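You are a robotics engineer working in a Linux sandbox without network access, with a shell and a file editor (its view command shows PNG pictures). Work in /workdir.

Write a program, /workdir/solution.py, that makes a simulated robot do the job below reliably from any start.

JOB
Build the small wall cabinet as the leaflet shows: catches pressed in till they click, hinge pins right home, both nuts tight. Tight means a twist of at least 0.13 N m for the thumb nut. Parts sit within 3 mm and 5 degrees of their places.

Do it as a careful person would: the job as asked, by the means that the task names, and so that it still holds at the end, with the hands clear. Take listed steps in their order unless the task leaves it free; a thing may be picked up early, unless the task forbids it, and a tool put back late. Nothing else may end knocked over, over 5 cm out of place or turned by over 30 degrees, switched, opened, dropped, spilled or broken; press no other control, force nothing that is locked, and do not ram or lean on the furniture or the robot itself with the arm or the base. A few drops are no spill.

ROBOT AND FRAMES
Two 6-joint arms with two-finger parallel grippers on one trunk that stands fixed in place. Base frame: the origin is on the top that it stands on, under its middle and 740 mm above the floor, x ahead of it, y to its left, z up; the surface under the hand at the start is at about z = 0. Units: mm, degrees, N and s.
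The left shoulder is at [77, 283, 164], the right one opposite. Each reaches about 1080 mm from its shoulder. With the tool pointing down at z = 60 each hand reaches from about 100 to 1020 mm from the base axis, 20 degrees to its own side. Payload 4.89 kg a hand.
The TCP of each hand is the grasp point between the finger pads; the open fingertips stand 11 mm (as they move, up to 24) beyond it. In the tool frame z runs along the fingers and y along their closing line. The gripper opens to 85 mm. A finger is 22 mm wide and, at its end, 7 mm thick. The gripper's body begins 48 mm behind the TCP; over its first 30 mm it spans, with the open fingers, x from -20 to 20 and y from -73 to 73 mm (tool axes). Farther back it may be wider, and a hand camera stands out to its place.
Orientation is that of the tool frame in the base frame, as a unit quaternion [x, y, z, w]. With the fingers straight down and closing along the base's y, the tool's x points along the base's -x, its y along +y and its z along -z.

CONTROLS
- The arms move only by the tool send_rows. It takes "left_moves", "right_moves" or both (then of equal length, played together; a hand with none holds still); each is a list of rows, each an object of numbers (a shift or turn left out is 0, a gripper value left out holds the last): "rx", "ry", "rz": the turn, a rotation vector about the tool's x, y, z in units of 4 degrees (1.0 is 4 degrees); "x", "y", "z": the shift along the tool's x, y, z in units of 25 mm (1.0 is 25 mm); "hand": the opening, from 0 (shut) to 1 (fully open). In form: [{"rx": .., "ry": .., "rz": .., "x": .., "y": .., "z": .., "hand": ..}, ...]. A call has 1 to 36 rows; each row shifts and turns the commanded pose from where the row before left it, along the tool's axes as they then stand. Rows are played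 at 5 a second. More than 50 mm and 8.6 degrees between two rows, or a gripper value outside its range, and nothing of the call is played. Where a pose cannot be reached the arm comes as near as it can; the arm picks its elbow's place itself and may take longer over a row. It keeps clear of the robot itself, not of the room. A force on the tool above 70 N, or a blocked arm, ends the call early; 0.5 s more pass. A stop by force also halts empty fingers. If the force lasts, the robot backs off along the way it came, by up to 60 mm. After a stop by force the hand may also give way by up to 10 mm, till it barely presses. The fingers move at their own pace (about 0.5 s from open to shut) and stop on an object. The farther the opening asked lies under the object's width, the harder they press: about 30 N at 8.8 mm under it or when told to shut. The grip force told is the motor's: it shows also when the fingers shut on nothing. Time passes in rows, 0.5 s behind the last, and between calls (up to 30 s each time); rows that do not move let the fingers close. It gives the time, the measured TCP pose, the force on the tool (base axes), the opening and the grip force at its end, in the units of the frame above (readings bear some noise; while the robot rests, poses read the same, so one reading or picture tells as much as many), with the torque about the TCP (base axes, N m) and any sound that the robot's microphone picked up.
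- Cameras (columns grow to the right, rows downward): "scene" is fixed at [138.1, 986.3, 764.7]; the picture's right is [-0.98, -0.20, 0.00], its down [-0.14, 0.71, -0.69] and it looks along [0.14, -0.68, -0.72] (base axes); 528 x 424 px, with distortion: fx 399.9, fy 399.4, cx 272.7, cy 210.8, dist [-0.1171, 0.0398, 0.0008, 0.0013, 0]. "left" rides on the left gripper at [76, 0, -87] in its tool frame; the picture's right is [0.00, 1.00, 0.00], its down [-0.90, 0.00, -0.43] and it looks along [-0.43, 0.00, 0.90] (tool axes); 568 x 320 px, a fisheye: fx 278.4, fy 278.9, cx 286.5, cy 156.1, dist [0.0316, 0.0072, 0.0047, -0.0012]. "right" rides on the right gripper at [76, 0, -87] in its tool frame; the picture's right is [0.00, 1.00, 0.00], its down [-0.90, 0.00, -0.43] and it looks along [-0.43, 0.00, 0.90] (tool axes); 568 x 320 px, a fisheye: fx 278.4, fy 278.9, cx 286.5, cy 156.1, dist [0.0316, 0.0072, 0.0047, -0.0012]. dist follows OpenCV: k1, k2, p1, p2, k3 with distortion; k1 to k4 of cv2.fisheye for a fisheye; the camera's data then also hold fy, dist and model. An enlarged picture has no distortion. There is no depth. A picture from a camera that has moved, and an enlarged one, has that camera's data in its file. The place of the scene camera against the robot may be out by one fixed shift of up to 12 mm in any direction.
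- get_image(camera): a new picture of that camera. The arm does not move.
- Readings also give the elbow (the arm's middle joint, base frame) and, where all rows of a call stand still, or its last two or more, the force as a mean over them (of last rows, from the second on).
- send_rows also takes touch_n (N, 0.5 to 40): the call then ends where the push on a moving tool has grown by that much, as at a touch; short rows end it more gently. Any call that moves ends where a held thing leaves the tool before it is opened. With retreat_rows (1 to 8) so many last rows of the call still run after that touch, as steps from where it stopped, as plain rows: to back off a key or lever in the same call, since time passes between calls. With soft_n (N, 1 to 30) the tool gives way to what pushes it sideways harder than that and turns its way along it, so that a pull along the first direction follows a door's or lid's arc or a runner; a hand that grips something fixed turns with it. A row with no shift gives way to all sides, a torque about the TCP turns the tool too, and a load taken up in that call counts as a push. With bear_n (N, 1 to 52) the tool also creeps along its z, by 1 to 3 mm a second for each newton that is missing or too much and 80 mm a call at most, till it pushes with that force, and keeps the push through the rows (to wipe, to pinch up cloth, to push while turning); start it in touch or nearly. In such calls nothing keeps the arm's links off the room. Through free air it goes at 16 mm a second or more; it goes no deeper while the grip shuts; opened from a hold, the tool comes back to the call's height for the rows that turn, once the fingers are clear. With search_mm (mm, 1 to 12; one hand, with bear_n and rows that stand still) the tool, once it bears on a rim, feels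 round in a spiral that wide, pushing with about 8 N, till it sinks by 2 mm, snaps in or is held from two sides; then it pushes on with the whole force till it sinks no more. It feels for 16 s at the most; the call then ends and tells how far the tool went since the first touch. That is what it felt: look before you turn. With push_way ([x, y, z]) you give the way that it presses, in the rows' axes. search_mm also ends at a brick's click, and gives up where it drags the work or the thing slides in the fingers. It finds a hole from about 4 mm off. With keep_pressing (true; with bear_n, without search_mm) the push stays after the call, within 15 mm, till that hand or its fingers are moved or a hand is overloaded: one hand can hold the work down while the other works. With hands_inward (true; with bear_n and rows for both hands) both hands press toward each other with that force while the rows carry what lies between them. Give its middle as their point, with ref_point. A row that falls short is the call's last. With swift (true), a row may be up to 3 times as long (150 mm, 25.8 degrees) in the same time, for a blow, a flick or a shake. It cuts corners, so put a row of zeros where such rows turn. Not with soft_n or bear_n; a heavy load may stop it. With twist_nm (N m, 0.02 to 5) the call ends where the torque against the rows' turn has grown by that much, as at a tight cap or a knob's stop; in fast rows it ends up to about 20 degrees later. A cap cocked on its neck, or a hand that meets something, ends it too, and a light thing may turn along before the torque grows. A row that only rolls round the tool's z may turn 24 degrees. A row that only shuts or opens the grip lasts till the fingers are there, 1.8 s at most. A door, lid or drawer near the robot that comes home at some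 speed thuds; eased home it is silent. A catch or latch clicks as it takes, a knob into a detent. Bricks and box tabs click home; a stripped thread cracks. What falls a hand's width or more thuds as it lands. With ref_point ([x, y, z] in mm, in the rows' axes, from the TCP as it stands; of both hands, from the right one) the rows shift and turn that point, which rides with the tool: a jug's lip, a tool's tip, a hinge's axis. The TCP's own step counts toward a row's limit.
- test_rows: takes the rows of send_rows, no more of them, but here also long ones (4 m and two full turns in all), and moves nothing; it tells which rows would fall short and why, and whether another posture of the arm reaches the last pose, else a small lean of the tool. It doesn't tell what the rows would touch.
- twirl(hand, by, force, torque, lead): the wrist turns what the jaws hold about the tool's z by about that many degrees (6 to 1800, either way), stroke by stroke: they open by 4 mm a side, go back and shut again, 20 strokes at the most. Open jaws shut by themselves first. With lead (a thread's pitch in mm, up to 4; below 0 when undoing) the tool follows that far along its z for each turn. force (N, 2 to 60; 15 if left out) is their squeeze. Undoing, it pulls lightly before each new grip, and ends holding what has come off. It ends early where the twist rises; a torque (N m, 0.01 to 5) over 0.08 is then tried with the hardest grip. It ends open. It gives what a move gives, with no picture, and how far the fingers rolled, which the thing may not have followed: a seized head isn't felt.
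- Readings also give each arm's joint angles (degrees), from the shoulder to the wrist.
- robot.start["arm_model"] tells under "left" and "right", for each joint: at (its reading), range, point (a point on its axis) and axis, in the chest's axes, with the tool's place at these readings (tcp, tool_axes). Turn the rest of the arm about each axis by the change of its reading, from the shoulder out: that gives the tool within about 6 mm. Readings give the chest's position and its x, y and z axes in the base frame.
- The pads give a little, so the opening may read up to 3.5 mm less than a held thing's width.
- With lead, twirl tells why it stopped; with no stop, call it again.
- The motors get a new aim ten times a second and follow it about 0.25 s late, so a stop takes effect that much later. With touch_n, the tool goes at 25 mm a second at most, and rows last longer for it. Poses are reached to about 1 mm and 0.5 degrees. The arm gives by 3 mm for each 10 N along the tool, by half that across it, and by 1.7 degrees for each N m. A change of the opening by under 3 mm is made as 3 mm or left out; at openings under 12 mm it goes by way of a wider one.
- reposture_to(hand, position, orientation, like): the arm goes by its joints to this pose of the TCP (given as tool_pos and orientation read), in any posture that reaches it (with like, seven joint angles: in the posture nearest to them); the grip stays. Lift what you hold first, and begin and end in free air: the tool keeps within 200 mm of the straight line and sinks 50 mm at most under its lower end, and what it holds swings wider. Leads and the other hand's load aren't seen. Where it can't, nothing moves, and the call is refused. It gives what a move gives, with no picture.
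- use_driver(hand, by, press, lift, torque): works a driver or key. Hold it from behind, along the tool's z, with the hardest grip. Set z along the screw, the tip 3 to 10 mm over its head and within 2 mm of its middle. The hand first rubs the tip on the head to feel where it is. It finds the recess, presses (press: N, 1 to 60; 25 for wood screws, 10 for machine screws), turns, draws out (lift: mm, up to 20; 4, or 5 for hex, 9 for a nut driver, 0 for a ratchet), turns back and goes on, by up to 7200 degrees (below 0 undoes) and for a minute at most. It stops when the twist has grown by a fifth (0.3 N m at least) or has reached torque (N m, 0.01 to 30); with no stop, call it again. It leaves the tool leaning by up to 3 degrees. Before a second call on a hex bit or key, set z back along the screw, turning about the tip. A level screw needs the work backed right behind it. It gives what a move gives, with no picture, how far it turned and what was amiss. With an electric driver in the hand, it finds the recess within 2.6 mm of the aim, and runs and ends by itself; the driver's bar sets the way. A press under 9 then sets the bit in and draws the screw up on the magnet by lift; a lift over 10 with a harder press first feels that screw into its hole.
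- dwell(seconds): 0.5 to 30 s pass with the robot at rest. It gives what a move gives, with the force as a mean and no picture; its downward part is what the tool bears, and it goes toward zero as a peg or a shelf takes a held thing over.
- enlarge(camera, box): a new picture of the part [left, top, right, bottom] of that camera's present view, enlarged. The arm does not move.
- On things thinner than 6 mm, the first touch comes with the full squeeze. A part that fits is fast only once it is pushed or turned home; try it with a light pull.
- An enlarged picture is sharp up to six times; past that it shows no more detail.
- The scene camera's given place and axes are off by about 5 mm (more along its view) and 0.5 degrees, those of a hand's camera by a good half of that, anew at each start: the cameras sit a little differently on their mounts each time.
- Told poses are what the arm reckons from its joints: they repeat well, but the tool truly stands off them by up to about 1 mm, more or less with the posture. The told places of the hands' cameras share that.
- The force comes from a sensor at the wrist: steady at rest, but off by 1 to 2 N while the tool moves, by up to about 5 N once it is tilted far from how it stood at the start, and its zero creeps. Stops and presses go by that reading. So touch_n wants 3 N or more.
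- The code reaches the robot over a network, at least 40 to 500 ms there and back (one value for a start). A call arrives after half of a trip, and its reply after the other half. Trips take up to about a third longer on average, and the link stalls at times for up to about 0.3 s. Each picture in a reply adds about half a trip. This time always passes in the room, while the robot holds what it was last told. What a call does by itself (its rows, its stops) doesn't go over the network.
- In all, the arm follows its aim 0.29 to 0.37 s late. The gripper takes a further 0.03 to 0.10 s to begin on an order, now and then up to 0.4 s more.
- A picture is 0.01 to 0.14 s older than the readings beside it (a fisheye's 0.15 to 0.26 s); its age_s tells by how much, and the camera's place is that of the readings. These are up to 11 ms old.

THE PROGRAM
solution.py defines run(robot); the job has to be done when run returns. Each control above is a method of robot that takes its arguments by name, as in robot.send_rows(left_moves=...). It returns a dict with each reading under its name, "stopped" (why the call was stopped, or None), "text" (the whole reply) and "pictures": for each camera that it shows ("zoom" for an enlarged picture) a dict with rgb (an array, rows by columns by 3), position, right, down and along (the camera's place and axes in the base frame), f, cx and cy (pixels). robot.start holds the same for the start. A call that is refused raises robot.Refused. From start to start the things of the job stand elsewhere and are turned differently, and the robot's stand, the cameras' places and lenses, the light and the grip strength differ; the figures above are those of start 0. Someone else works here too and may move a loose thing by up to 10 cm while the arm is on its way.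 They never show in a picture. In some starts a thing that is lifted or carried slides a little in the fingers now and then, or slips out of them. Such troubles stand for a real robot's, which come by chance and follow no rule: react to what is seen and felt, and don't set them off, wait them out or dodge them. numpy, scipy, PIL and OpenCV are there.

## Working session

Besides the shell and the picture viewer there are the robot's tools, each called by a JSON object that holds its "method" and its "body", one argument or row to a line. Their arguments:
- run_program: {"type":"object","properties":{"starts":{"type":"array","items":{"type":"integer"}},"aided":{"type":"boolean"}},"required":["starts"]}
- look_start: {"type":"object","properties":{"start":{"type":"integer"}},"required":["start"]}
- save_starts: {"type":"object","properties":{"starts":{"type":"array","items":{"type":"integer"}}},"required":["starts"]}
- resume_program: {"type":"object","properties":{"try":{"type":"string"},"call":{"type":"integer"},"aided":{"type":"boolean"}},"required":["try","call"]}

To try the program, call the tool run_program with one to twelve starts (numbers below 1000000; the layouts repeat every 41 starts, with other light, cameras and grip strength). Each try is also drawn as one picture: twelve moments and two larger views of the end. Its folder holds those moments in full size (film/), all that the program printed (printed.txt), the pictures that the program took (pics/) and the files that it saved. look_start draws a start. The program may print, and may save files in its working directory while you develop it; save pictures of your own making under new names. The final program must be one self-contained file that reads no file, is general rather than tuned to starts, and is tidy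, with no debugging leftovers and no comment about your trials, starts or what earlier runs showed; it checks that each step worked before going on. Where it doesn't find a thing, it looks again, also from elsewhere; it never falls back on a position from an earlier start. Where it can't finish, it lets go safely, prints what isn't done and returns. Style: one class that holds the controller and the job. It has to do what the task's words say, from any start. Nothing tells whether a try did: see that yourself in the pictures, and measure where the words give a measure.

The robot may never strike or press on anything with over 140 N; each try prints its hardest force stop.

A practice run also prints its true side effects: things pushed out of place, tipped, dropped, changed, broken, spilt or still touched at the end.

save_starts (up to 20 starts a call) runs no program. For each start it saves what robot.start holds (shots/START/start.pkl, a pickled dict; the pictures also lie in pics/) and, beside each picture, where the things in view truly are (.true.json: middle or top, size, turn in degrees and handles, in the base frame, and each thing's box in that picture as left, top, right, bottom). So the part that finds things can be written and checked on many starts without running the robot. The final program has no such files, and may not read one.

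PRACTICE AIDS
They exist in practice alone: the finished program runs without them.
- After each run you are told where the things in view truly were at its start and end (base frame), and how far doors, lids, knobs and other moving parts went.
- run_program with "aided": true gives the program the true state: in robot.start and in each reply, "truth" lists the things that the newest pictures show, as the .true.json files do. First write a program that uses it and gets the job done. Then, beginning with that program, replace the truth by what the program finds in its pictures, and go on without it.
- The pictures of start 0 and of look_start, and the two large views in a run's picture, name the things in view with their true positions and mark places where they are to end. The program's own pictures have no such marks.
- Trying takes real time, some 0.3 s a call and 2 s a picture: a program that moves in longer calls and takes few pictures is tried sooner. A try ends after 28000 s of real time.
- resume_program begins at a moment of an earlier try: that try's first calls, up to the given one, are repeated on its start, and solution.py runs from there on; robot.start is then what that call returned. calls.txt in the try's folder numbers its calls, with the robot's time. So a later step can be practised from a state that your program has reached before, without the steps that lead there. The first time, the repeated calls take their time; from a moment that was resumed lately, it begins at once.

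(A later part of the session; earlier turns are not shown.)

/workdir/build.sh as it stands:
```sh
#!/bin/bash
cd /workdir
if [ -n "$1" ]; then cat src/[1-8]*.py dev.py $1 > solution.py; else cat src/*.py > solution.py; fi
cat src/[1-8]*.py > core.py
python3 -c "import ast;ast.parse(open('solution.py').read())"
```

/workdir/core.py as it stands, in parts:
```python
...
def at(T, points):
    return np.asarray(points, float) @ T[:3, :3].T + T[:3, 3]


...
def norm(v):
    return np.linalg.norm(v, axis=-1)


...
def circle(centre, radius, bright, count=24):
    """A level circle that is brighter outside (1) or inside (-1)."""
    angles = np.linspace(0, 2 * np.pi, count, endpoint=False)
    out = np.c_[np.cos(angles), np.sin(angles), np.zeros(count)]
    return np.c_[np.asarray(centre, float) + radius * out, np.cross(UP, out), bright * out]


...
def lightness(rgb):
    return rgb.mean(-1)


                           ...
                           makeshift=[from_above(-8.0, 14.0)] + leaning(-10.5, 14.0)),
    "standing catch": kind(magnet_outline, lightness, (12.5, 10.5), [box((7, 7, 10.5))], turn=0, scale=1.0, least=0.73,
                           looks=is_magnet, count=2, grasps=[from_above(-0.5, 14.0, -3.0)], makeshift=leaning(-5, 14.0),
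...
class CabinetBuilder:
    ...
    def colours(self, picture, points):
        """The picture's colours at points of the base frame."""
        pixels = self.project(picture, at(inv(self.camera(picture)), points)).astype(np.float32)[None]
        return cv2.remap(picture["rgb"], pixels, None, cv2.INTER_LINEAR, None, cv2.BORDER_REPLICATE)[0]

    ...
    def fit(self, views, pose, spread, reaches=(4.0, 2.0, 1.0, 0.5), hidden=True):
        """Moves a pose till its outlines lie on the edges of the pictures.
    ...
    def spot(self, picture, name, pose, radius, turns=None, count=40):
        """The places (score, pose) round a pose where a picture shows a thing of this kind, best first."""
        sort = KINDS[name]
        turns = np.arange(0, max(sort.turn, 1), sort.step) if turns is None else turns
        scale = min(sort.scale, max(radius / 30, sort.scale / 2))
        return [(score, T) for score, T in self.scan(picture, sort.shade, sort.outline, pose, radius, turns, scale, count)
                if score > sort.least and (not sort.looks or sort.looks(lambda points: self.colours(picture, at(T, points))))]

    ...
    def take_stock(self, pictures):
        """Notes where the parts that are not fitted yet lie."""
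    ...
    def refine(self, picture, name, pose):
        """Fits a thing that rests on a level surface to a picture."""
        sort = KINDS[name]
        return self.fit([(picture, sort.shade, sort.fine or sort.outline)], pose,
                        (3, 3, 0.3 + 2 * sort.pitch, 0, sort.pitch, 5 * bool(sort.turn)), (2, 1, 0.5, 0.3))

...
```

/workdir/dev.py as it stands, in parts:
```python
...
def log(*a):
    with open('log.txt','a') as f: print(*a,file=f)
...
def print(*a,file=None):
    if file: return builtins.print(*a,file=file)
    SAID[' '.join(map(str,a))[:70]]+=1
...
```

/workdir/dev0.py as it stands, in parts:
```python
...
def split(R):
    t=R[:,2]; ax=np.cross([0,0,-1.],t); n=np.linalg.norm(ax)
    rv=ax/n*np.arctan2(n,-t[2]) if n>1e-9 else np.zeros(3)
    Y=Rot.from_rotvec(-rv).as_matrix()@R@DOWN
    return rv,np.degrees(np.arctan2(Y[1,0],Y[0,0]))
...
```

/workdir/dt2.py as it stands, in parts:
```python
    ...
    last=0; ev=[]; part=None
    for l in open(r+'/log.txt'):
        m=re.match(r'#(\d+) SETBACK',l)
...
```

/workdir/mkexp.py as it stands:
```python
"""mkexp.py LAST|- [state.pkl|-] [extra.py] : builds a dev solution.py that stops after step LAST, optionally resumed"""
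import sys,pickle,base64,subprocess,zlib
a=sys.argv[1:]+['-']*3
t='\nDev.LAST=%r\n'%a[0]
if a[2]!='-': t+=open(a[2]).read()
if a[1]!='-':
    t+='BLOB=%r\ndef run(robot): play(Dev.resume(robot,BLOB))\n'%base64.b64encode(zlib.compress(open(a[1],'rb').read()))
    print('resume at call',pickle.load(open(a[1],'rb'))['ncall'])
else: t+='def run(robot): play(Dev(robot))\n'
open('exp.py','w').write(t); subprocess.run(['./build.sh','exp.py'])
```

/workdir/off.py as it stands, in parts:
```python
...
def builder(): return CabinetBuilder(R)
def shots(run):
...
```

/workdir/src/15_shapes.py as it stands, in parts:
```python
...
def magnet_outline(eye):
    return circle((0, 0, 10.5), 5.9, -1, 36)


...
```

View /workdir/view/a.png

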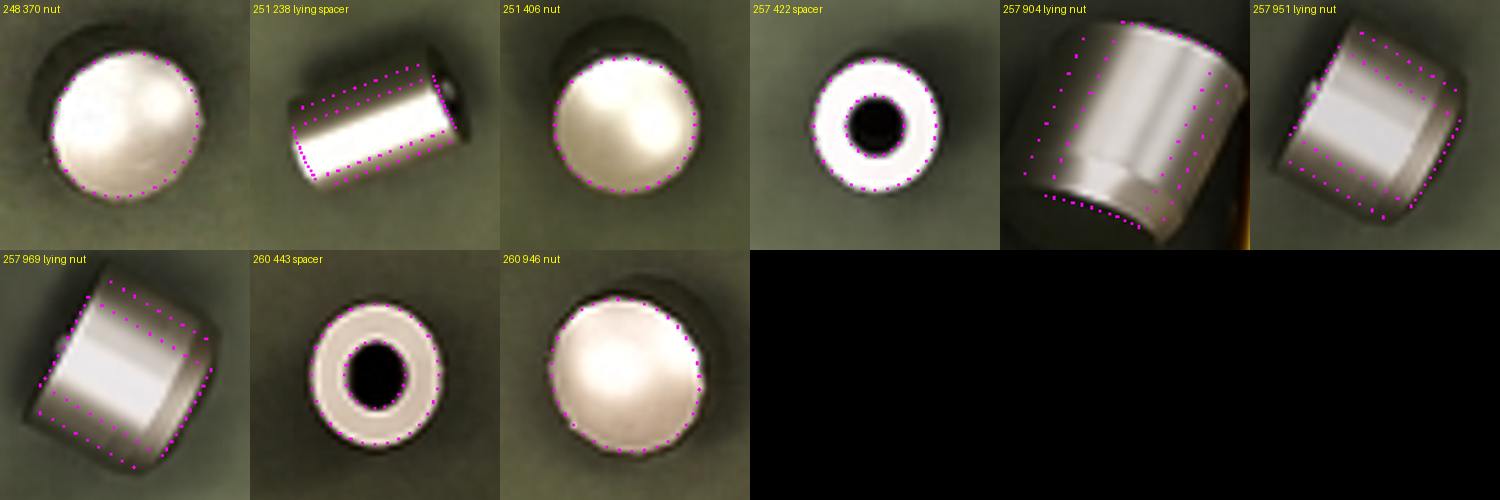

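```bash
cd /workdir && (N=2 python3 dt2.py 033 catch,pin,door,bar 2>&1 | cut -c1-230 > o1.txt &  cat > t.py <<'E'
from off import *
n=0
for r in ['031_start169','031_start173','031_start178','028_start131','033_start246','033_start263']:
    for p in shots('runs/'+r):
        for nm,pose,seat,ih,held in p['things']:
            if nm=='standing catch' and not held and seat is None and norm((p['tool']-pose)[:3,3])<135:
                s=builder(); s.mount[p['hand']]=p['mount']
                f=s.spot(p,nm,pose,14,(0,),3)
                if not f: continue
                T,sh=s.refine(p,nm,f[0][1])
                # best centre from a wider search of radii
                out=[]
                for rad in (4.9,5.3,5.6,5.9,6.2):
                    U,share=s.fit([(p,lightness,lambda e:circle((0,0,10.5),rad,-1,36))],T,(3,3,0,0,0,0),(2,1,.5,.3)); out.append(round(share,2))
                prof=[int(np.median(lightness(s.colours(p,at(T,circle((0,0,10.5),q,1)[:,:3]))))) for q in np.arange(4,8,.4)]
                print(r,p['call'],round(f[0][0],2),out,prof)
E
python3 t.py; wait); cat o1.txt
```

```text
028_start131 97 0.87 [np.float64(0.92), np.float64(0.39), np.float64(0.33), np.float64(0.53), np.float64(0.36)] [228, 227, 210, 58, 59, 56, 49, 36, 34, 62]
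028_start131 155 0.88 [np.float64(1.0), np.float64(0.42), np.float64(0.28), np.float64(0.53), np.float64(0.33)] [240, 239, 206, 63, 63, 60, 45, 45, 40, 65]
033_start246 56 0.8 [np.float64(0.64), np.float64(0.42), np.float64(0.25), np.float64(0.39), np.float64(0.36)] [169, 166, 148, 30, 33, 30, 23, 20, 25, 42]
033_start246 132 0.87 [np.float64(0.89), np.float64(0.39), np.float64(0.31), np.float64(0.53), np.float64(0.33)] [253, 252, 222, 62, 64, 59, 45, 45, 36, 62]
033_start246 175 0.87 [np.float64(1.0), np.float64(0.39), np.float64(0.28), np.float64(0.47), np.float64(0.33)] [222, 220, 204, 65, 60, 54, 48, 35, 28, 67]
033_start263 57 0.79 [np.float64(0.97), np.float64(0.39), np.float64(0.31), np.float64(0.5), np.float64(0.36)] [200, 198, 142, 38, 40, 33, 32, 27, 30, 63]
033_start246 86 [([269.0, 184.0, 7.0], 90, -167.0)] 12s => [('lying catch', [269.0, 183.0, 7.0])] 
      lying catch 0.78 [269. 183.   7.] -77 lying catch 0.78 [269. 183.   7.] -77 lying catch 0.78 [269. 183.   7.] -77 lying catch 0.77 [269. 183.   8.] -77 lying catch 0.77 [269. 183.   8.] -77
033_start248 88 [([308.0, 728.0, 51.0], 0, -174.0)] 8s => [('door', [309.0, 721.0, 30.0])] 
      door 0.83 [309. 721.  30.] 5 door 0.83 [309. 721.  30.] 5 door 0.83 [309. 721.  30.] 5 door 0.83 [309. 721.  30.] 5 door 0.83 [309. 721.  30.] 5
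033_start248 181 [([300.0, 214.0, 85.0], 91, 11.0)] 15s => [('pin', [305.0, 485.0, 5.0])] 
      pin 0.87 [305. 485.   6.] -98 pin 0.87 [305. 485.   5.] -98 pin 0.86 [305. 485.   7.] -100 pin 0.85 [305. 485.   4.] -100 pin 0.82 [303. 486.  15.] -102
033_start249 128 [([464.0, -135.0, 73.0], 0, -92.0)] 11s => [('lying catch', [257.0, 172.0, 7.0])] 
      lying catch 0.76 [257. 172.   7.] 132 lying catch 0.76 [257. 173.   6.] 133 lying catch 0.75 [257. 173.   7.] 133 lying catch 0.75 [257. 173.   7.] 132 lying catch 0.63 [255. 174.   7.] 127
033_start253 87 [([168.0, -145.0, 10.0], 180, -48.0)] 8s => [('upturned catch', [168.0, -146.0, 10.0])] 
      upturned catch 0.80 [ 167. -145.   11.] 0 upturned catch 0.80 [ 167. -145.   11.] 0 upturned catch 0.80 [ 167. -145.   11.] 0 upturned catch 0.80 [ 167. -145.   11.] 0 upturned catch 0.80 [ 167. -145.   11.] 0
033_start257 191 [([280.0, 147.0, 5.0], 86, 28.0)] 23s => [('pin', [280.0, 147.0, 5.0])] 
      pin 0.89 [281. 147.   4.] 116 pin 0.89 [280. 147.   5.] 116 pin 0.88 [281. 147.   3.] 118 pin 0.88 [281. 147.   3.] 118 pin 0.87 [281. 147.   3.] 118
033_start258 113 [([145.0, 198.0, 7.0], 90, 134.0)] 9s => [('lying catch', [146.0, 198.0, 7.0])] 
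      lying catch 0.83 [145. 197.   8.] -136 lying catch 0.83 [145. 197.   8.] -136 lying catch 0.83 [145. 197.   8.] -136 lying catch 0.83 [145. 197.   8.] -136 lying catch 0.83 [146. 197.   8.] -136
033_start260 615 [([280.0, -300.0, 22.0], 15, -172.0)] 6s => [('bar', [281.0, -302.0, 21.0])] 
      bar 0.92 [ 281. -302.   21.] 7 bar 0.92 [ 281. -302.   21.] 7 bar 0.92 [ 281. -302.   21.] 7 bar 0.92 [ 281. -302.   21.] 7 bar 0.91 [ 281. -302.   21.] 7
033_start261 154 [([279.0, 29.0, 85.0], 91, 26.0)] 17s => [('pin', [293.0, 355.0, 7.0])] 
      pin 0.87 [293. 355.   7.] -88 pin 0.87 [293. 355.   8.] -88 pin 0.87 [293. 355.   8.] -88 pin 0.87 [293. 355.   7.] -87 pin 0.86 [293. 355.   8.] -88
033_start263 85 [([421.0, 125.0, 16.0], 0, -100.0)] 10s => [('lying catch', [422.0, 124.0, 13.0])] 
      lying catch 0.58 [422. 124.  13.] 81 lying catch 0.56 [425. 124.  19.] 161 upturned catch 0.41 [622. 181.  82.] 0 upturned catch 0.41 [582.  91.  14.] 0 upturned catch 0.39 [583. 209.  16.] 0
033_start263 103 [([421.0, 125.0, 16.0], 0, -100.0)] 9s => [] 
      lying catch 0.44 [534.  61.  83.] 100 upturned catch 0.38 [649. 288.   7.] 0 upturned catch 0.35 [621. 181.  83.] 0 upturned catch 0.25 [532.  59.  86.] 0 upturned catch 0.21 [532.  58.  77.] 0
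033_start266 110 [([169.0, -31.0, 7.0], 90, -38.0)] 8s => [('lying catch', [168.0, -31.0, 7.0])] 
      lying catch 0.82 [168. -32.   6.] -126 lying catch 0.82 [168. -32.   6.] -126 lying catch 0.82 [168. -32.   6.] -126 lying catch 0.82 [168. -32.   6.] -126 lying catch 0.82 [168. -32.   5.] -126
033_start266 160 [([464.0, 191.0, 16.0], 0, 10.0)] 10s => [('upturned catch', [466.0, 191.0, 10.0])] 
      upturned catch 0.59 [466. 190.   9.] 0 lying catch 0.51 [462. 193.  21.] -61 lying catch 0.51 [462. 193.  21.] -61 lying catch 0.51 [462. 193.  21.] -61 upturned catch 0.50 [537. 127.  81.] 0
033_start275 325 [([353.0, -351.0, 20.0], 7, 4.0)] 7s => [('bar', [354.0, -352.0, 19.0])] 
      bar 0.93 [ 354. -352.   19.] 3 bar 0.93 [ 354. -352.   19.] 3 bar 0.93 [ 354. -352.   19.] 3 bar 0.93 [ 354. -351.   20.] 3 bar 0.93 [ 354. -351.   19.] 3
```

```bash
cd /workdir && sed -i 's/circle((0, 0, 10.5), 5.9, -1, 36)/circle((0, 0, 10.5), 5.0, -1, 36)/' src/15_shapes.py && ./build.sh && cat > sv.py <<'E'
"""offline: small parts from the survey pictures, against the log's stock"""
from off import *
import re,time
for r in sys.argv[1:]:
    L=[l for l in open(r+'/log.txt') if ' stock ' in l]
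    if not L: continue
    n=int(L[0].split()[0][1:]); old=eval(L[0].split(' stock ')[1])
    ps=[p for p in shots(r) if p['call']<=n]; s=builder()
    sc=[]; sp=s.spot
    def spot(picture,name,*a,**k):
        o=sp(picture,name,*a,**k)
        if name=='standing catch': sc.extend((round(x,2),*T[:2,3].round().astype(int).tolist()) for x,T in o)
        return o
    s.spot=spot; s.take_stock(ps)
    new=[(t.name,*t.pose[:2,3].round().tolist()) for t in s.things]
    d=[x for x in new if not any(x[0]==y[0] and norm(np.subtract(x[1:3],y[1:3]))<6 for y in old)]
    e=[y for y in old if not any(x[0]==y[0] and norm(np.subtract(x[1:3],y[1:3]))<6 for x in new)]
    print(r[5:],'new',d,'gone',e,[x for x in new if 'catch' in x[0]],sorted(sc)[::-1][:7],flush=True)
E
(python3 dt2.py 033 catch 263,266 2>&1 | cut -c1-230; python3 sv.py runs/033_start2{46,49,53,58} runs/031_start1{69,73}) > o1.txt 2>&1 & python3 sv.py runs/033_start2{63,66,51,60,48,57,75} > o2.txt 2>&1; wait; cat o1.txt o2.txt
```

```text
033_start263 85 [([421.0, 125.0, 16.0], 0, -100.0)] 13s => [('standing catch', [422.0, 125.0, 17.0])] 
      standing catch 0.92 [422. 125.  16.] 0 standing catch 0.92 [422. 125.  16.] 0 standing catch 0.92 [422. 125.  16.] 0 standing catch 0.92 [422. 125.  16.] 0 standing catch 0.92 [422. 125.  16.] 0
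033_start263 103 [([421.0, 125.0, 16.0], 0, -100.0)] 10s => [] 
      lying catch 0.44 [534.  61.  83.] 100 upturned catch 0.38 [649. 288.   7.] 0 upturned catch 0.35 [621. 181.  83.] 0 upturned catch 0.25 [532.  59.  86.] 0 upturned catch 0.21 [532.  58.  77.] 0
033_start263 138 [([421.0, 125.0, 16.0], 0, -100.0)] 12s => [('standing catch', [421.0, 125.0, 17.0])] 
      standing catch 0.92 [422. 125.  16.] 0 standing catch 0.92 [422. 125.  16.] 0 standing catch 0.92 [422. 125.  16.] 0 standing catch 0.92 [421. 125.  16.] 0 standing catch 0.92 [421. 125.  16.] 0
033_start266 110 [([169.0, -31.0, 7.0], 90, -38.0)] 8s => [('lying catch', [168.0, -31.0, 7.0])] 
      lying catch 0.82 [168. -32.   6.] -126 lying catch 0.82 [168. -32.   6.] -126 lying catch 0.82 [168. -32.   6.] -126 lying catch 0.82 [168. -32.   6.] -126 lying catch 0.82 [168. -32.   5.] -126
033_start266 160 [([464.0, 191.0, 16.0], 0, 10.0)] 11s => [('standing catch', [464.0, 190.0, 16.0])] 
      standing catch 0.92 [463. 190.  17.] 0 standing catch 0.92 [463. 190.  17.] 0 standing catch 0.92 [463. 190.  17.] 0 standing catch 0.92 [463. 190.  17.] 0 standing catch 0.92 [463. 190.  17.] 0
033_start266 188 [([272.0, -72.0, 10.0], 180, -89.0)] 10s => [('upturned catch', [271.0, -72.0, 10.0])] 
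      upturned catch 0.85 [271. -72.  10.] 0 upturned catch 0.85 [271. -72.  10.] 0 upturned catch 0.85 [271. -72.  10.] 0 upturned catch 0.85 [271. -72.  10.] 0 upturned catch 0.84 [271. -72.   9.] 0
033_start246 new [] gone [] [('standing catch', 219.0, 154.0), ('lying catch', 139.0, 205.0)] [(0.92, 219, 154), (0.88, 219, 157), (0.79, 459, -43), (0.79, 456, -45), (0.77, 478, -277), (0.77, 320, -57), (0.76, 223, 157)]
033_start249 new [] gone [] [('standing catch', 165.0, 14.0), ('lying catch', 217.0, 146.0)] [(0.91, 165, 14), (0.9, 159, 15), (0.8, 456, -472), (0.79, 320, -458), (0.77, 476, -239), (0.75, 451, -474), (0.74, 314, -460)]
033_start253 new [] gone [] [('lying catch', 121.0, 190.0), ('lying catch', 114.0, 100.0)] [(0.77, 328, -76), (0.75, 258, -300), (0.73, 603, -823), (0.73, 428, -222)]
033_start258 new [('standing catch', 232.0, 139.0)] gone [('standing catch', 240.0, 145.0, 0)] [('standing catch', 232.0, 139.0), ('lying catch', 147.0, 204.0)] [(0.91, 232, 139), (0.89, 236, 144), (0.88, 240, 145), (0.85, 348, -396), (0.83, 476, -348), (0.78, 396, -124), (0.77, 480, -347)]
031_start169 new [] gone [] [('lying catch', 116.0, 188.0), ('lying catch', 58.0, 222.0)] [(0.83, 315, -117), (0.77, 317, -167), (0.75, 327, -156), (0.74, 385, -167), (0.74, 247, -295), (0.73, 209, -98)]
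031_start173 new [] gone [] [('standing catch', 203.0, 224.0), ('lying catch', 102.0, 73.0)] [(0.9, 203, 224), (0.88, 205, 224), (0.8, 498, -256), (0.78, 488, -178), (0.78, 470, -13), (0.77, 338, -35), (0.77, 336, -26)]
033_start263 new [] gone [] [('standing catch', 214.0, 156.0), ('lying catch', 144.0, 374.0)] [(0.9, 214, 156), (0.88, 215, 157), (0.8, 342, -1), (0.79, 478, -19), (0.79, 476, -15), (0.79, 344, -4), (0.74, 604, -822)]
033_start266 new [('standing catch', 211.0, 190.0)] gone [('standing catch', 220.0, 190.0, 0)] [('standing catch', 211.0, 190.0), ('lying catch', 127.0, 30.0)] [(0.92, 211, 190), (0.89, 220, 191), (0.84, 540, -312), (0.84, 406, -334), (0.83, 545, -310), (0.8, 410, -332), (0.79, 364, -92)]
033_start251 new [] gone [] [('lying catch', 116.0, 184.0), ('lying catch', 59.0, 217.0)] [(0.8, 314, -120), (0.76, 326, -160), (0.76, 316, -171), (0.75, 242, -294), (0.74, 378, -295), (0.73, 208, -99)]
033_start260 new [] gone [] [('standing catch', 165.0, 191.0), ('lying catch', 66.0, 191.0)] [(0.92, 165, 191), (0.91, 165, 189), (0.8, 237, -131), (0.77, 173, -69), (0.76, 308, -73), (0.74, 166, -233)]
033_start248 new [] gone [] [('standing catch', 215.0, 387.0), ('lying catch', 265.0, 410.0)] [(0.91, 215, 387), (0.79, 479, 135), (0.79, 478, 132), (0.78, 513, -103), (0.77, 344, 115), (0.77, 343, 112), (0.75, 446, 51)]
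033_start257 new [] gone [] [('lying catch', 127.0, 224.0), ('lying catch', 129.0, 279.0)] [(0.8, 486, 34), (0.8, 484, 31), (0.8, 350, 22), (0.8, 347, 19), (0.79, 507, -199), (0.79, 424, -28), (0.76, 426, -32)]
033_start275 new [] gone [] [('lying catch', 111.0, 136.0), ('lying catch', 80.0, -11.0)] [(0.83, 403, -385), (0.82, 268, -392), (0.78, 402, -385), (0.77, 389, -149), (0.76, 254, -156), (0.75, 267, -392), (0.74, 397, -256)]
```

```bash
cd /workdir && sed -i 's/turn=0, scale=1.0, least=0.73,/turn=0, scale=1.0, least=0.78,/' src/15_shapes.py && python3 mkexp.py - - - && python3 -m pyflakes core.py 2>/dev/null | head; python3 ksim.py 1 2>&1 | tail -5
```

```text
1 OK 19s t0/47 r1782 lcR50 scL lcR50 scL shL shL diR raL raL raL doL piL piR spR spR baR nuR nuR
```

{"method": "run_program", "body": {
  "starts": [288,291,293,295,296,297,300,303,305,306,308,309],
  "aided": true
}}

```text
start 288: the program ran to its end; ended at 2094 s after 930 calls; force stops 0; side effects: none; picture: runs/034_start288/film.png
truly, at the start (base frame, mm): small cabinet middle [404.0, 180.0, 46.0], turned -92.0 degrees; slotted shelf middle [397.0, -73.0, 42.0], turned -1.0 degrees; slotted shelf middle [396.0, -108.0, 42.0], turned -1.0 degrees; long divider middle [398.0, -38.0, 35.0], turned -1.0 degrees; guard rail middle [395.0, -143.0, 22.0], turned -91.0 degrees; guard rail middle [394.0, -178.0, 22.0], turned -91.0 degrees; guard rail middle [393.0, -213.0, 22.0], turned -91.0 degrees; small cabinet door middle [387.0, 512.0, 51.0], turned 178.0 degrees; hinge pin middle [215.0, 333.0, 24.0], turned 15.0 degrees; spacer middle [255.0, 178.0, 10.0], turned -25.0 degrees; hinge pin middle [215.0, 11.0, 24.0], turned 165.0 degrees; spacer middle [92.0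, 295.0, 10.0], turned 119.0 degrees; pull bar middle [450.0, -299.0, 4.0], turned -150.0 degrees; magnet catch middle [163.0, 179.0, 7.0], turned -32.0 degrees; thumb nut middle [74.0, 159.0, 9.0], turned -166.0 degrees; magnet catch middle [157.0, 141.0, 7.0], turned -23.0 degrees
truly, at the end (base frame, mm): small cabinet middle [407.0, 182.0, 46.0], turned -92.0 degrees; slotted shelf middle [416.0, 228.0, 42.0], turned -2.0 degrees; slotted shelf middle [413.0, 136.0, 42.0], turned -2.0 degrees; long divider middle [414.0, 182.0, 35.0], turned 88.0 degrees; guard rail middle [415.0, 194.0, 74.0], turned -92.0 degrees; guard rail middle [418.0, 290.0, 74.0], turned -92.0 degrees; guard rail middle [412.0, 103.0, 74.0], turned -92.0 degrees; small cabinet door middle [408.0, 181.0, 106.0], turned -92.0 degrees; hinge pin middle [292.0, 52.0, 85.0], turned -134.0 degrees; spacer middle [506.0, 225.0, 107.0], turned -26.0 degrees; hinge pin middle [303.0, 322.0, 85.0], turned -3.0 degrees; spacer middle [503.0, 129.0, 107.0], turned -39.0 degrees; pull bar middle [504.0, 177.0, 121.0], turned -92.0 degrees; magnet catch middle [505.0, 254.0, 73.0], turned -41.0 degrees; thumb nut middle [502.0, 129.0, 133.0], turned -103.0 degrees; magnet catch middle [498.0, 66.0, 73.0], turned -2.0 degrees
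hinge pin 2: the pin did not go home; spacer 2: the hand met something; The cabinet is built.

start 291: the program ran to its end; ended at 1648 s after 577 calls; force stops 0; side effects: none; picture: runs/034_start291/film.png
truly, at the start (base frame, mm): small cabinet middle [363.0, 71.0, 46.0], turned -92.0 degrees; slotted shelf middle [338.0, -171.0, 42.0], turned -14.0 degrees; slotted shelf middle [329.0, -204.0, 42.0], turned -14.0 degrees; long divider middle [346.0, -137.0, 35.0], turned -14.0 degrees; guard rail middle [320.0, -239.0, 22.0], turned -104.0 degrees; guard rail middle [312.0, -273.0, 22.0], turned -104.0 degrees; guard rail middle [303.0, -307.0, 22.0], turned -104.0 degrees; small cabinet door middle [321.0, 510.0, 51.0], turned -160.0 degrees; hinge pin middle [165.0, 283.0, 24.0], turned 15.0 degrees; spacer middle [352.0, 294.0, 10.0], turned 116.0 degrees; hinge pin middle [165.0, -39.0, 24.0], turned 165.0 degrees; spacer middle [178.0, -128.0, 10.0], turned -21.0 degrees; pull bar middle [295.0, -340.0, 22.0], turned -14.0 degrees; magnet catch middle [40.0, 168.0, 7.0], turned -58.0 degrees; thumb nut middle [62.0, 245.0, 9.0], turned -43.0 degrees; magnet catch middle [113.0, 138.0, 7.0], turned -2.0 degrees
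truly, at the end (base frame, mm): small cabinet middle [366.0, 70.0, 46.0], turned -92.0 degrees; slotted shelf middle [374.0, 116.0, 42.0], turned -2.0 degrees; slotted shelf middle [371.0, 24.0, 42.0], turned -2.0 degrees; long divider middle [373.0, 71.0, 35.0], turned 88.0 degrees; guard rail middle [372.0, 83.0, 74.0], turned -92.0 degrees; guard rail middle [375.0, 178.0, 74.0], turned -92.0 degrees; guard rail middle [370.0, -9.0, 74.0], turned -92.0 degrees; small cabinet door middle [366.0, 70.0, 106.0], turned -92.0 degrees; hinge pin middle [251.0, -61.0, 85.0], turned -4.0 degrees; spacer middle [465.0, 114.0, 107.0], turned 112.0 degrees; hinge pin middle [260.0, 208.0, 85.0], turned -8.0 degrees; spacer middle [461.0, 19.0, 107.0], turned 81.0 degrees; pull bar middle [463.0, 67.0, 121.0], turned -92.0 degrees; thumb nut middle [464.0, 115.0, 133.0], turned -43.0 degrees; magnet catch middle [457.0, -45.0, 73.0], turned 180.0 degrees; thumb nut middle [461.0, 19.0, 134.0], turned -173.0 degrees
spacer 1: the spacer was not where it had been seen; The cabinet is built.

start 293: the program ran to its end; ended at 1495 s after 562 calls; force stops 0; side effects: none; picture: runs/034_start293/film.png
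truly, at the start (base frame, mm): small cabinet middle [435.0, 27.0, 46.0], turned -98.0 degrees; slotted shelf middle [389.0, -212.0, 42.0], turned -2.0 degrees; slotted shelf middle [388.0, -247.0, 42.0], turned -2.0 degrees; long divider middle [390.0, -177.0, 35.0], turned -2.0 degrees; guard rail middle [386.0, -282.0, 22.0], turned -92.0 degrees; guard rail middle [385.0, -317.0, 22.0], turned -92.0 degrees; guard rail middle [384.0, -352.0, 22.0], turned -92.0 degrees; small cabinet door middle [444.0, 430.0, 51.0], turned 176.0 degrees; hinge pin middle [204.0, 281.0, 24.0], turned 23.0 degrees; spacer middle [319.0, 254.0, 10.0], turned 11.0 degrees; hinge pin middle [244.0, -37.0, 24.0], turned 172.0 degrees; spacer middle [145.0, 96.0, 10.0], turned 8.0 degrees; pull bar middle [207.0, -292.0, 4.0], turned 83.0 degrees; magnet catch middle [222.0, 140.0, 12.0], turned -83.0 degrees; thumb nut middle [102.0, 176.0, 9.0], turned -170.0 degrees; magnet catch middle [107.0, 99.0, 7.0], turned 115.0 degrees
truly, at the end (base frame, mm): small cabinet middle [436.0, 26.0, 46.0], turned -98.0 degrees; slotted shelf middle [449.0, 71.0, 42.0], turned -8.0 degrees; slotted shelf middle [436.0, -21.0, 42.0], turned -8.0 degrees; long divider middle [443.0, 25.0, 35.0], turned 82.0 degrees; guard rail middle [431.0, -54.0, 74.0], turned -98.0 degrees; guard rail middle [444.0, 38.0, 74.0], turned -98.0 degrees; guard rail middle [457.0, 132.0, 74.0], turned -98.0 degrees; small cabinet door middle [435.0, 24.0, 106.0], turned -98.0 degrees; hinge pin middle [346.0, 175.0, 85.0], turned 166.0 degrees; spacer middle [539.0, 58.0, 107.0], turned -47.0 degrees; hinge pin middle [307.0, -92.0, 85.0], turned 159.0 degrees; spacer middle [524.0, -37.0, 107.0], turned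 1.0 degrees; pull bar middle [531.0, 11.0, 121.0], turned 81.0 degrees; magnet catch middle [513.0, -99.0, 73.0], turned -81.0 degrees; thumb nut middle [538.0, 58.0, 133.0], turned -120.0 degrees; thumb nut middle [524.0, -37.0, 133.0], turned 58.0 degrees
spacer 1: the spacer slipped out of the fingers; nut 2: the nut was not where it had been seen; The cabinet is built.

start 295: the program ran to its end; ended at 2332 s after 940 calls; force stops 0; side effects: jam leaflet was pushed out of place; picture: runs/034_start295/film.png
truly, at the start (base frame, mm): small cabinet middle [390.0, -55.0, 46.0], turned -99.0 degrees; slotted shelf middle [356.0, -302.0, 42.0], turned -2.0 degrees; slotted shelf middle [355.0, -337.0, 42.0], turned -2.0 degrees; long divider middle [357.0, -267.0, 35.0], turned -2.0 degrees; guard rail middle [354.0, -372.0, 22.0], turned -92.0 degrees; guard rail middle [353.0, -407.0, 22.0], turned -92.0 degrees; guard rail middle [352.0, -442.0, 22.0], turned -92.0 degrees; small cabinet door middle [443.0, 365.0, 51.0], turned 168.0 degrees; hinge pin middle [215.0, 133.0, 24.0], turned 15.0 degrees; spacer middle [134.0, -34.0, 10.0], turned 8.0 degrees; hinge pin middle [215.0, -188.0, 24.0], turned 165.0 degrees; spacer middle [158.0, 273.0, 10.0], turned -157.0 degrees; pull bar middle [358.0, -539.0, 4.0], turned 165.0 degrees; magnet catch middle [164.0, 47.0, 7.0], turned 150.0 degrees; thumb nut middle [115.0, 79.0, 9.0], turned 45.0 degrees; magnet catch middle [101.0, -135.0, 7.0], turned 61.0 degrees
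truly, at the end (base frame, mm): small cabinet middle [428.0, 8.0, 46.0], turned -99.0 degrees; slotted shelf middle [428.0, -39.0, 42.0], turned -9.0 degrees; slotted shelf middle [442.0, 52.0, 42.0], turned -9.0 degrees; long divider middle [435.0, 6.0, 35.0], turned -99.0 degrees; guard rail middle [422.0, -71.0, 74.0], turned -99.0 degrees; guard rail middle [451.0, 113.0, 74.0], turned -99.0 degrees; small cabinet door middle [428.0, 7.0, 106.0], turned -99.0 degrees; hinge pin middle [340.0, 158.0, 85.0], turned 166.0 degrees; spacer middle [530.0, 39.0, 107.0], turned 59.0 degrees; hinge pin middle [299.0, -109.0, 85.0], turned 165.0 degrees; spacer middle [516.0, -56.0, 107.0], turned 73.0 degrees; pull bar middle [523.0, -9.0, 121.0], turned -100.0 degrees; magnet catch middle [533.0, 68.0, 73.0], turned -154.0 degrees; thumb nut middle [531.0, 39.0, 133.0], turned 21.0 degrees; magnet catch middle [505.0, -118.0, 73.0], turned -172.0 degrees; thumb nut middle [516.0, -56.0, 133.0], turned 48.0 degrees
divider: no way to put the divider down*6; divider: the divider slipped out of the fingers; The cabinet is built.

start 296: the program ran to its end; ended at 1652 s after 645 calls; force stops 0; side effects: none; picture: runs/034_start296/film.png
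truly, at the start (base frame, mm): small cabinet middle [409.0, 181.0, 46.0], turned -91.0 degrees; slotted shelf middle [410.0, -74.0, 42.0], turned 5.0 degrees; slotted shelf middle [413.0, -109.0, 42.0], turned 5.0 degrees; long divider middle [407.0, -39.0, 35.0], turned 5.0 degrees; guard rail middle [417.0, -144.0, 22.0], turned -85.0 degrees; guard rail middle [420.0, -179.0, 22.0], turned -85.0 degrees; guard rail middle [423.0, -214.0, 22.0], turned -85.0 degrees; small cabinet door middle [435.0, 562.0, 51.0], turned -170.0 degrees; hinge pin middle [206.0, 365.0, 24.0], turned 15.0 degrees; spacer middle [130.0, 142.0, 10.0], turned -134.0 degrees; hinge pin middle [204.0, 44.0, 24.0], turned 164.0 degrees; spacer middle [256.0, 39.0, 10.0], turned 155.0 degrees; pull bar middle [314.0, -342.0, 4.0], turned 19.0 degrees; magnet catch middle [205.0, 222.0, 12.0], turned -90.0 degrees; thumb nut middle [131.0, 247.0, 9.0], turned -122.0 degrees; magnet catch middle [103.0, 70.0, 7.0], turned -138.0 degrees
truly, at the end (base frame, mm): small cabinet middle [350.0, 241.0, 46.0], turned -92.0 degrees; slotted shelf middle [356.0, 195.0, 42.0], turned -2.0 degrees; slotted shelf middle [358.0, 287.0, 42.0], turned -2.0 degrees; long divider middle [357.0, 241.0, 35.0], turned 88.0 degrees; guard rail middle [359.0, 349.0, 74.0], turned -92.0 degrees; guard rail middle [354.0, 162.0, 74.0], turned -92.0 degrees; guard rail middle [357.0, 253.0, 74.0], turned -92.0 degrees; small cabinet door middle [350.0, 240.0, 106.0], turned -92.0 degrees; hinge pin middle [236.0, 109.0, 85.0], turned -168.0 degrees; pull bar middle [446.0, 237.0, 121.0], turned 88.0 degrees; magnet catch middle [441.0, 125.0, 73.0], turned -107.0 degrees; thumb nut middle [445.0, 189.0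, 133.0], turned -179.0 degrees; thumb nut middle [448.0, 285.0, 133.0], turned 38.0 degrees; glass lid middle [248.0, -975.0, 7.0], turned -90.0 degrees; red jam jar middle [340.0, -605.0, 40.0], turned -90.0 degrees; red jam jar middle [432.0, -605.0, 40.0], turned -90.0 degrees
rail 1: the rail was not where it had been seen; hinge pin 1: no way to the cabinet with the pin; hinge pin 2: the pin was not where it had been seen; spacer 1: the spacer was not where it had been seen; The cabinet is built.

start 297: the program ran to its end; ended at 1385 s after 555 calls; force stops 0; side effects: none; picture: runs/034_start297/film.png
truly, at the start (base frame, mm): small cabinet middle [415.0, 225.0, 46.0], turned -86.0 degrees; slotted shelf middle [377.0, -40.0, 42.0], turned 4.0 degrees; slotted shelf middle [379.0, -75.0, 42.0], turned 4.0 degrees; long divider middle [375.0, -5.0, 35.0], turned 4.0 degrees; guard rail middle [381.0, -110.0, 22.0], turned -86.0 degrees; guard rail middle [384.0, -145.0, 22.0], turned -86.0 degrees; guard rail middle [386.0, -180.0, 22.0], turned -86.0 degrees; small cabinet door middle [386.0, 603.0, 51.0], turned -170.0 degrees; hinge pin middle [224.0, 384.0, 24.0], turned 17.0 degrees; spacer middle [127.0, 167.0, 10.0], turned -104.0 degrees; hinge pin middle [237.0, 64.0, 24.0], turned 168.0 degrees; spacer middle [173.0, 16.0, 10.0], turned 41.0 degrees; pull bar middle [361.0, -273.0, 4.0], turned -173.0 degrees; thumb nut middle [245.0, 285.0, 19.0], turned 27.0 degrees; magnet catch middle [231.0, 206.0, 12.0], turned -88.0 degrees; thumb nut middle [140.0, 59.0, 9.0], turned -68.0 degrees
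truly, at the end (base frame, mm): small cabinet middle [415.0, 224.0, 46.0], turned -85.0 degrees; slotted shelf middle [425.0, 178.0, 42.0], turned 5.0 degrees; slotted shelf middle [418.0, 270.0, 42.0], turned 5.0 degrees; long divider middle [421.0, 224.0, 35.0], turned 95.0 degrees; guard rail middle [428.0, 145.0, 74.0], turned -85.0 degrees; guard rail middle [421.0, 237.0, 74.0], turned -85.0 degrees; guard rail middle [413.0, 331.0, 74.0], turned -85.0 degrees; small cabinet door middle [415.0, 224.0, 106.0], turned -86.0 degrees; hinge pin middle [294.0, 349.0, 85.0], turned -178.0 degrees; spacer middle [515.0, 183.0, 107.0], turned -111.0 degrees; hinge pin middle [316.0, 80.0, 85.0], turned 166.0 degrees; pull bar middle [511.0, 232.0, 121.0], turned 95.0 degrees; thumb nut middle [515.0, 183.0, 133.0], turned 88.0 degrees; magnet catch middle [518.0, 118.0, 73.0], turned -99.0 degrees; thumb nut middle [507.0, 279.0, 133.0], turned -49.0 degrees; glass lid middle [248.0, -925.0, 7.0], turned -90.0 degrees
The cabinet is built.

start 300: the program ran to its end; ended at 1436 s after 576 calls; force stops 0; side effects: none; picture: runs/034_start300/film.png
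truly, at the start (base frame, mm): small cabinet middle [424.0, 134.0, 46.0], turned -78.0 degrees; slotted shelf middle [418.0, -130.0, 42.0], turned 6.0 degrees; slotted shelf middle [422.0, -165.0, 42.0], turned 6.0 degrees; long divider middle [415.0, -95.0, 35.0], turned 6.0 degrees; guard rail middle [426.0, -200.0, 22.0], turned -84.0 degrees; guard rail middle [430.0, -235.0, 22.0], turned -84.0 degrees; guard rail middle [434.0, -269.0, 22.0], turned -84.0 degrees; small cabinet door middle [344.0, 537.0, 51.0], turned -166.0 degrees; hinge pin middle [227.0, 330.0, 24.0], turned 16.0 degrees; spacer middle [176.0, 82.0, 10.0], turned -30.0 degrees; hinge pin middle [228.0, 9.0, 24.0], turned 165.0 degrees; pull bar middle [356.0, -355.0, 4.0], turned 0.0 degrees; magnet catch middle [107.0, 196.0, 7.0], turned -68.0 degrees; thumb nut middle [172.0, 335.0, 9.0], turned -16.0 degrees; magnet catch middle [169.0, 211.0, 7.0], turned -29.0 degrees; thumb nut middle [129.0, 64.0, 9.0], turned -179.0 degrees
truly, at the end (base frame, mm): small cabinet middle [424.0, 133.0, 46.0], turned -78.0 degrees; slotted shelf middle [421.0, 179.0, 42.0], turned 12.0 degrees; slotted shelf middle [440.0, 89.0, 42.0], turned 12.0 degrees; long divider middle [431.0, 134.0, 35.0], turned -78.0 degrees; guard rail middle [447.0, 57.0, 74.0], turned -78.0 degrees; guard rail middle [427.0, 146.0, 74.0], turned -78.0 degrees; guard rail middle [408.0, 239.0, 74.0], turned -78.0 degrees; small cabinet door middle [424.0, 132.0, 106.0], turned -78.0 degrees; hinge pin middle [288.0, 242.0, 85.0], turned -170.0 degrees; spacer middle [509.0, 198.0, 107.0], turned -14.0 degrees; hinge pin middle [344.0, -22.0, 85.0], turned 134.0 degrees; pull bar middle [519.0, 152.0, 121.0],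 turned -78.0 degrees; thumb nut middle [528.0, 105.0, 133.0], turned -57.0 degrees; magnet catch middle [540.0, 42.0, 73.0], turned -60.0 degrees; thumb nut middle [509.0, 199.0, 133.0], turned -178.0 degrees; glass lid middle [248.0, -975.0, 7.0], turned -90.0 degrees
The cabinet is built.

start 303: the program ran to its end; ended at 2478 s after 990 calls; force stops 0; side effects: none; picture: runs/034_start303/film.png
truly, at the start (base frame, mm): small cabinet middle [431.0, -166.0, 46.0], turned -86.0 degrees; slotted shelf middle [336.0, -409.0, 42.0], turned -2.0 degrees; slotted shelf middle [335.0, -444.0, 42.0], turned -2.0 degrees; long divider middle [337.0, -374.0, 35.0], turned -2.0 degrees; guard rail middle [334.0, -479.0, 22.0], turned -92.0 degrees; guard rail middle [333.0, -514.0, 22.0], turned -92.0 degrees; guard rail middle [332.0, -549.0, 22.0], turned -92.0 degrees; small cabinet door middle [418.0, 239.0, 51.0], turned -177.0 degrees; hinge pin middle [222.0, 45.0, 24.0], turned 22.0 degrees; spacer middle [115.0, 121.0, 10.0], turned -136.0 degrees; hinge pin middle [260.0, -274.0, 24.0], turned 172.0 degrees; spacer middle [111.0, -169.0, 10.0], turned -111.0 degrees; pull bar middle [302.0, -632.0, 4.0], turned 157.0 degrees; magnet catch middle [239.0, -97.0, 12.0], turned -83.0 degrees; thumb nut middle [92.0, -30.0, 9.0], turned -47.0 degrees; magnet catch middle [121.0, -124.0, 7.0], turned -139.0 degrees
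truly, at the end (base frame, mm): small cabinet middle [432.0, -166.0, 46.0], turned -86.0 degrees; slotted shelf middle [441.0, -211.0, 42.0], turned 4.0 degrees; slotted shelf middle [435.0, -119.0, 42.0], turned 4.0 degrees; long divider middle [438.0, -165.0, 35.0], turned -86.0 degrees; guard rail middle [437.0, -152.0, 74.0], turned -86.0 degrees; guard rail middle [444.0, -244.0, 74.0], turned -86.0 degrees; guard rail middle [430.0, -58.0, 74.0], turned -86.0 degrees; small cabinet door middle [432.0, -165.0, 106.0], turned -86.0 degrees; hinge pin middle [312.0, -39.0, 85.0], turned 13.0 degrees; spacer middle [524.0, -109.0, 107.0], turned -154.0 degrees; hinge pin middle [332.0, -308.0, 85.0], turned 11.0 degrees; spacer middle [532.0, -205.0, 107.0], turned -2.0 degrees; pull bar middle [528.0, -157.0, 121.0], turned -85.0 degrees; magnet catch middle [535.0, -272.0, 73.0], turned -77.0 degrees; thumb nut middle [525.0, -109.0, 133.0], turned -166.0 degrees; magnet catch middle [521.0, -84.0, 73.0], turned -174.0 degrees
nut 1: the nut did not take the thread; nut 2: no nut was found*9; nut 2: the lying nut was not where it had been seen; Not done: nut 2

start 305: the program ran to its end; ended at 1972 s after 704 calls; force stops 0; side effects: none; picture: runs/034_start305/film.png
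truly, at the start (base frame, mm): small cabinet middle [422.0, 208.0, 46.0], turned -79.0 degrees; slotted shelf middle [451.0, -70.0, 42.0], turned 0.0 degrees; slotted shelf middle [451.0, -105.0, 42.0], turned 0.0 degrees; long divider middle [452.0, -35.0, 35.0], turned 0.0 degrees; guard rail middle [451.0, -140.0, 22.0], turned -90.0 degrees; guard rail middle [450.0, -175.0, 22.0], turned -90.0 degrees; guard rail middle [450.0, -210.0, 22.0], turned -90.0 degrees; small cabinet door middle [389.0, 611.0, 51.0], turned -160.0 degrees; hinge pin middle [240.0, 340.0, 24.0], turned 14.0 degrees; spacer middle [223.0, 142.0, 20.0], turned -9.0 degrees; hinge pin middle [233.0, 19.0, 24.0], turned 164.0 degrees; spacer middle [145.0, 358.0, 10.0], turned -41.0 degrees; pull bar middle [234.0, -146.0, 4.0], turned 86.0 degrees; magnet catch middle [149.0, 319.0, 7.0], turned -145.0 degrees; thumb nut middle [130.0, 204.0, 9.0], turned -141.0 degrees; magnet catch middle [141.0, 22.0, 7.0], turned 68.0 degrees
truly, at the end (base frame, mm): small cabinet middle [423.0, 208.0, 46.0], turned -79.0 degrees; slotted shelf middle [420.0, 255.0, 42.0], turned 11.0 degrees; slotted shelf middle [438.0, 165.0, 42.0], turned 11.0 degrees; long divider middle [429.0, 210.0, 35.0], turned 101.0 degrees; guard rail middle [427.0, 222.0, 74.0], turned -79.0 degrees; guard rail middle [408.0, 315.0, 74.0], turned -79.0 degrees; small cabinet door middle [423.0, 207.0, 106.0], turned -79.0 degrees; hinge pin middle [288.0, 319.0, 85.0], turned -174.0 degrees; spacer middle [508.0, 273.0, 107.0], turned 33.0 degrees; hinge pin middle [341.0, 54.0, 85.0], turned 27.0 degrees; spacer middle [527.0, 179.0, 107.0], turned -12.0 degrees; pull bar middle [518.0, 226.0, 121.0], turned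 101.0 degrees; magnet catch middle [501.0, 300.0, 73.0], turned 116.0 degrees; thumb nut middle [527.0, 179.0, 133.0], turned 150.0 degrees; magnet catch middle [538.0, 116.0, 73.0], turned 25.0 degrees; thumb nut middle [509.0, 273.0, 133.0], turned 148.0 degrees
shelf 2: the shelf slipped out of the fingers; nut 2: the nut slipped out of the fingers; The cabinet is built.

start 306: the program ran to its end; ended at 563 s after 259 calls; force stops 0; side effects: none; picture: runs/034_start306/film.png
truly, at the start (base frame, mm): small cabinet middle [403.0, 115.0, 46.0], turned -91.0 degrees; slotted shelf middle [477.0, -157.0, 42.0], turned 1.0 degrees; slotted shelf middle [477.0, -192.0, 42.0], turned 1.0 degrees; long divider middle [476.0, -122.0, 35.0], turned 1.0 degrees; guard rail middle [478.0, -228.0, 22.0], turned -89.0 degrees; guard rail middle [478.0, -263.0, 22.0], turned -89.0 degrees; guard rail middle [478.0, -298.0, 22.0], turned -89.0 degrees; small cabinet door middle [472.0, 494.0, 51.0], turned 172.0 degrees; hinge pin middle [215.0, 283.0, 24.0], turned 15.0 degrees; spacer middle [347.0, -80.0, 10.0], turned -11.0 degrees; hinge pin middle [215.0, -38.0, 24.0], turned 165.0 degrees; pull bar middle [300.0, -390.0, 4.0], turned -4.0 degrees; magnet catch middle [215.0, 140.0, 12.0], turned -90.0 degrees; thumb nut middle [160.0, 126.0, 9.0], turned -101.0 degrees; magnet catch middle [137.0, 70.0, 7.0], turned 86.0 degrees; thumb nut middle [143.0, 10.0, 9.0], turned 164.0 degrees
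truly, at the end (base frame, mm): small cabinet middle [403.0, 115.0, 46.0], turned -91.0 degrees; slotted shelf middle [409.0, 69.0, 42.0], turned -1.0 degrees; slotted shelf middle [411.0, 161.0, 42.0], turned -1.0 degrees; long divider middle [411.0, 115.0, 35.0], turned 89.0 degrees; guard rail middle [478.0, -228.0, 22.0], turned -89.0 degrees; guard rail middle [410.0, 128.0, 74.0], turned -92.0 degrees; guard rail middle [413.0, 223.0, 74.0], turned -91.0 degrees; small cabinet door middle [472.0, 494.0, 51.0], turned 172.0 degrees; hinge pin middle [215.0, 283.0, 24.0], turned 15.0 degrees; spacer middle [347.0, -80.0, 10.0], turned -11.0 degrees; hinge pin middle [215.0, -38.0, 24.0], turned 165.0 degrees; spacer middle [74.0, -26.0, 10.0], turned 47.0 degrees; pull bar middle [300.0, -390.0, 4.0], turned -4.0 degrees; magnet catch middle [495.0, 0.0, 73.0], turned -92.0 degrees; thumb nut middle [160.0, 126.0, 9.0], turned -101.0 degrees; magnet catch middle [500.0, 188.0, 73.0], turned -180.0 degrees
rail 3: no hand can bring the rail*10; Not done: rail 3, door, hinge pin 1, hinge pin 2, spacer 1, spacer 2,

start 308: the program ran to its end; ended at 1912 s after 781 calls; force stops 0; side effects: none; picture: runs/034_start308/film.png
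truly, at the start (base frame, mm): small cabinet middle [432.0, 145.0, 46.0], turned -81.0 degrees; slotted shelf middle [372.0, -132.0, 42.0], turned 12.0 degrees; slotted shelf middle [380.0, -166.0, 42.0], turned 12.0 degrees; long divider middle [365.0, -97.0, 35.0], turned 12.0 degrees; guard rail middle [387.0, -200.0, 22.0], turned -78.0 degrees; guard rail middle [395.0, -235.0, 22.0], turned -78.0 degrees; guard rail middle [402.0, -269.0, 22.0], turned -78.0 degrees; small cabinet door middle [467.0, 530.0, 51.0], turned 177.0 degrees; hinge pin middle [217.0, 357.0, 24.0], turned 16.0 degrees; spacer middle [536.0, 368.0, 10.0], turned -165.0 degrees; hinge pin middle [232.0, 36.0, 24.0], turned 169.0 degrees; spacer middle [162.0, -44.0, 10.0], turned 68.0 degrees; pull bar middle [410.0, -303.0, 22.0], turned 12.0 degrees; magnet catch middle [144.0, 186.0, 7.0], turned -25.0 degrees; thumb nut middle [138.0, 243.0, 9.0], turned -88.0 degrees; magnet catch middle [131.0, 116.0, 7.0], turned 142.0 degrees
truly, at the end (base frame, mm): small cabinet middle [434.0, 146.0, 46.0], turned -81.0 degrees; slotted shelf middle [448.0, 101.0, 42.0], turned 9.0 degrees; slotted shelf middle [434.0, 192.0, 42.0], turned 9.0 degrees; long divider middle [441.0, 147.0, 35.0], turned 99.0 degrees; guard rail middle [439.0, 160.0, 74.0], turned -81.0 degrees; guard rail middle [425.0, 253.0, 74.0], turned -81.0 degrees; guard rail middle [453.0, 69.0, 74.0], turned -81.0 degrees; small cabinet door middle [435.0, 145.0, 106.0], turned -81.0 degrees; hinge pin middle [305.0, 262.0, 85.0], turned -177.0 degrees; spacer middle [537.0, 111.0, 107.0], turned 164.0 degrees; hinge pin middle [346.0, -4.0, 85.0], turned 89.0 degrees; spacer middle [523.0, 205.0, 107.0], turned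 166.0 degrees; pull bar middle [530.0, 158.0, 121.0], turned 98.0 degrees; magnet catch middle [517.0, 234.0, 73.0], turned 85.0 degrees; thumb nut middle [523.0, 206.0, 133.0], turned -102.0 degrees; thumb nut middle [538.0, 111.0, 133.0], turned -33.0 degrees
catch 1: the standing catch slipped out of the fingers; catch 1: the standing catch was not where it had been seen; nut 2: the nut was not where it had been seen*3; The cabinet is built.

start 309: the program ran to its end; ended at 1488 s after 636 calls; force stops 0; side effects: none; picture: runs/034_start309/film.png
truly, at the start (base frame, mm): small cabinet middle [397.0, 164.0, 46.0], turned -78.0 degrees; slotted shelf middle [338.0, -109.0, 42.0], turned 3.0 degrees; slotted shelf middle [340.0, -144.0, 42.0], turned 3.0 degrees; long divider middle [336.0, -74.0, 35.0], turned 3.0 degrees; guard rail middle [342.0, -179.0, 22.0], turned -87.0 degrees; guard rail middle [344.0, -214.0, 22.0], turned -87.0 degrees; guard rail middle [346.0, -249.0, 22.0], turned -87.0 degrees; small cabinet door middle [492.0, 546.0, 51.0], turned -172.0 degrees; hinge pin middle [204.0, 365.0, 24.0], turned 17.0 degrees; hinge pin middle [215.0, 44.0, 24.0], turned 167.0 degrees; spacer middle [146.0, 86.0, 10.0], turned -98.0 degrees; pull bar middle [348.0, -284.0, 22.0], turned 3.0 degrees; magnet catch middle [88.0, 240.0, 7.0], turned 143.0 degrees; thumb nut middle [190.0, 293.0, 19.0], turned -23.0 degrees; magnet catch middle [148.0, 228.0, 7.0], turned 84.0 degrees; thumb nut middle [142.0, 30.0, 9.0], turned 176.0 degrees
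truly, at the end (base frame, mm): small cabinet middle [398.0, 165.0, 46.0], turned -78.0 degrees; slotted shelf middle [395.0, 211.0, 42.0], turned 12.0 degrees; slotted shelf middle [414.0, 121.0, 42.0], turned 12.0 degrees; long divider middle [405.0, 166.0, 35.0], turned 102.0 degrees; guard rail middle [382.0, 271.0, 74.0], turned -78.0 degrees; guard rail middle [402.0, 179.0, 74.0], turned -78.0 degrees; guard rail middle [421.0, 89.0, 74.0], turned -78.0 degrees; small cabinet door middle [398.0, 165.0, 106.0], turned -78.0 degrees; hinge pin middle [262.0, 274.0, 85.0], turned 12.0 degrees; spacer middle [502.0, 137.0, 107.0], turned -100.0 degrees; hinge pin middle [318.0, 10.0, 85.0], turned 15.0 degrees; spacer middle [482.0, 232.0, 107.0], turned -87.0 degrees; pull bar middle [493.0, 185.0, 121.0], turned 101.0 degrees; thumb nut middle [503.0, 138.0, 133.0], turned 32.0 degrees; magnet catch middle [514.0, 74.0, 73.0], turned -167.0 degrees; thumb nut middle [483.0, 232.0, 133.0], turned 116.0 degrees
spacer 2: the spacer was not where it had been seen; spacer 2: the spacer slipped out of the fingers; The cabinet is built.
```

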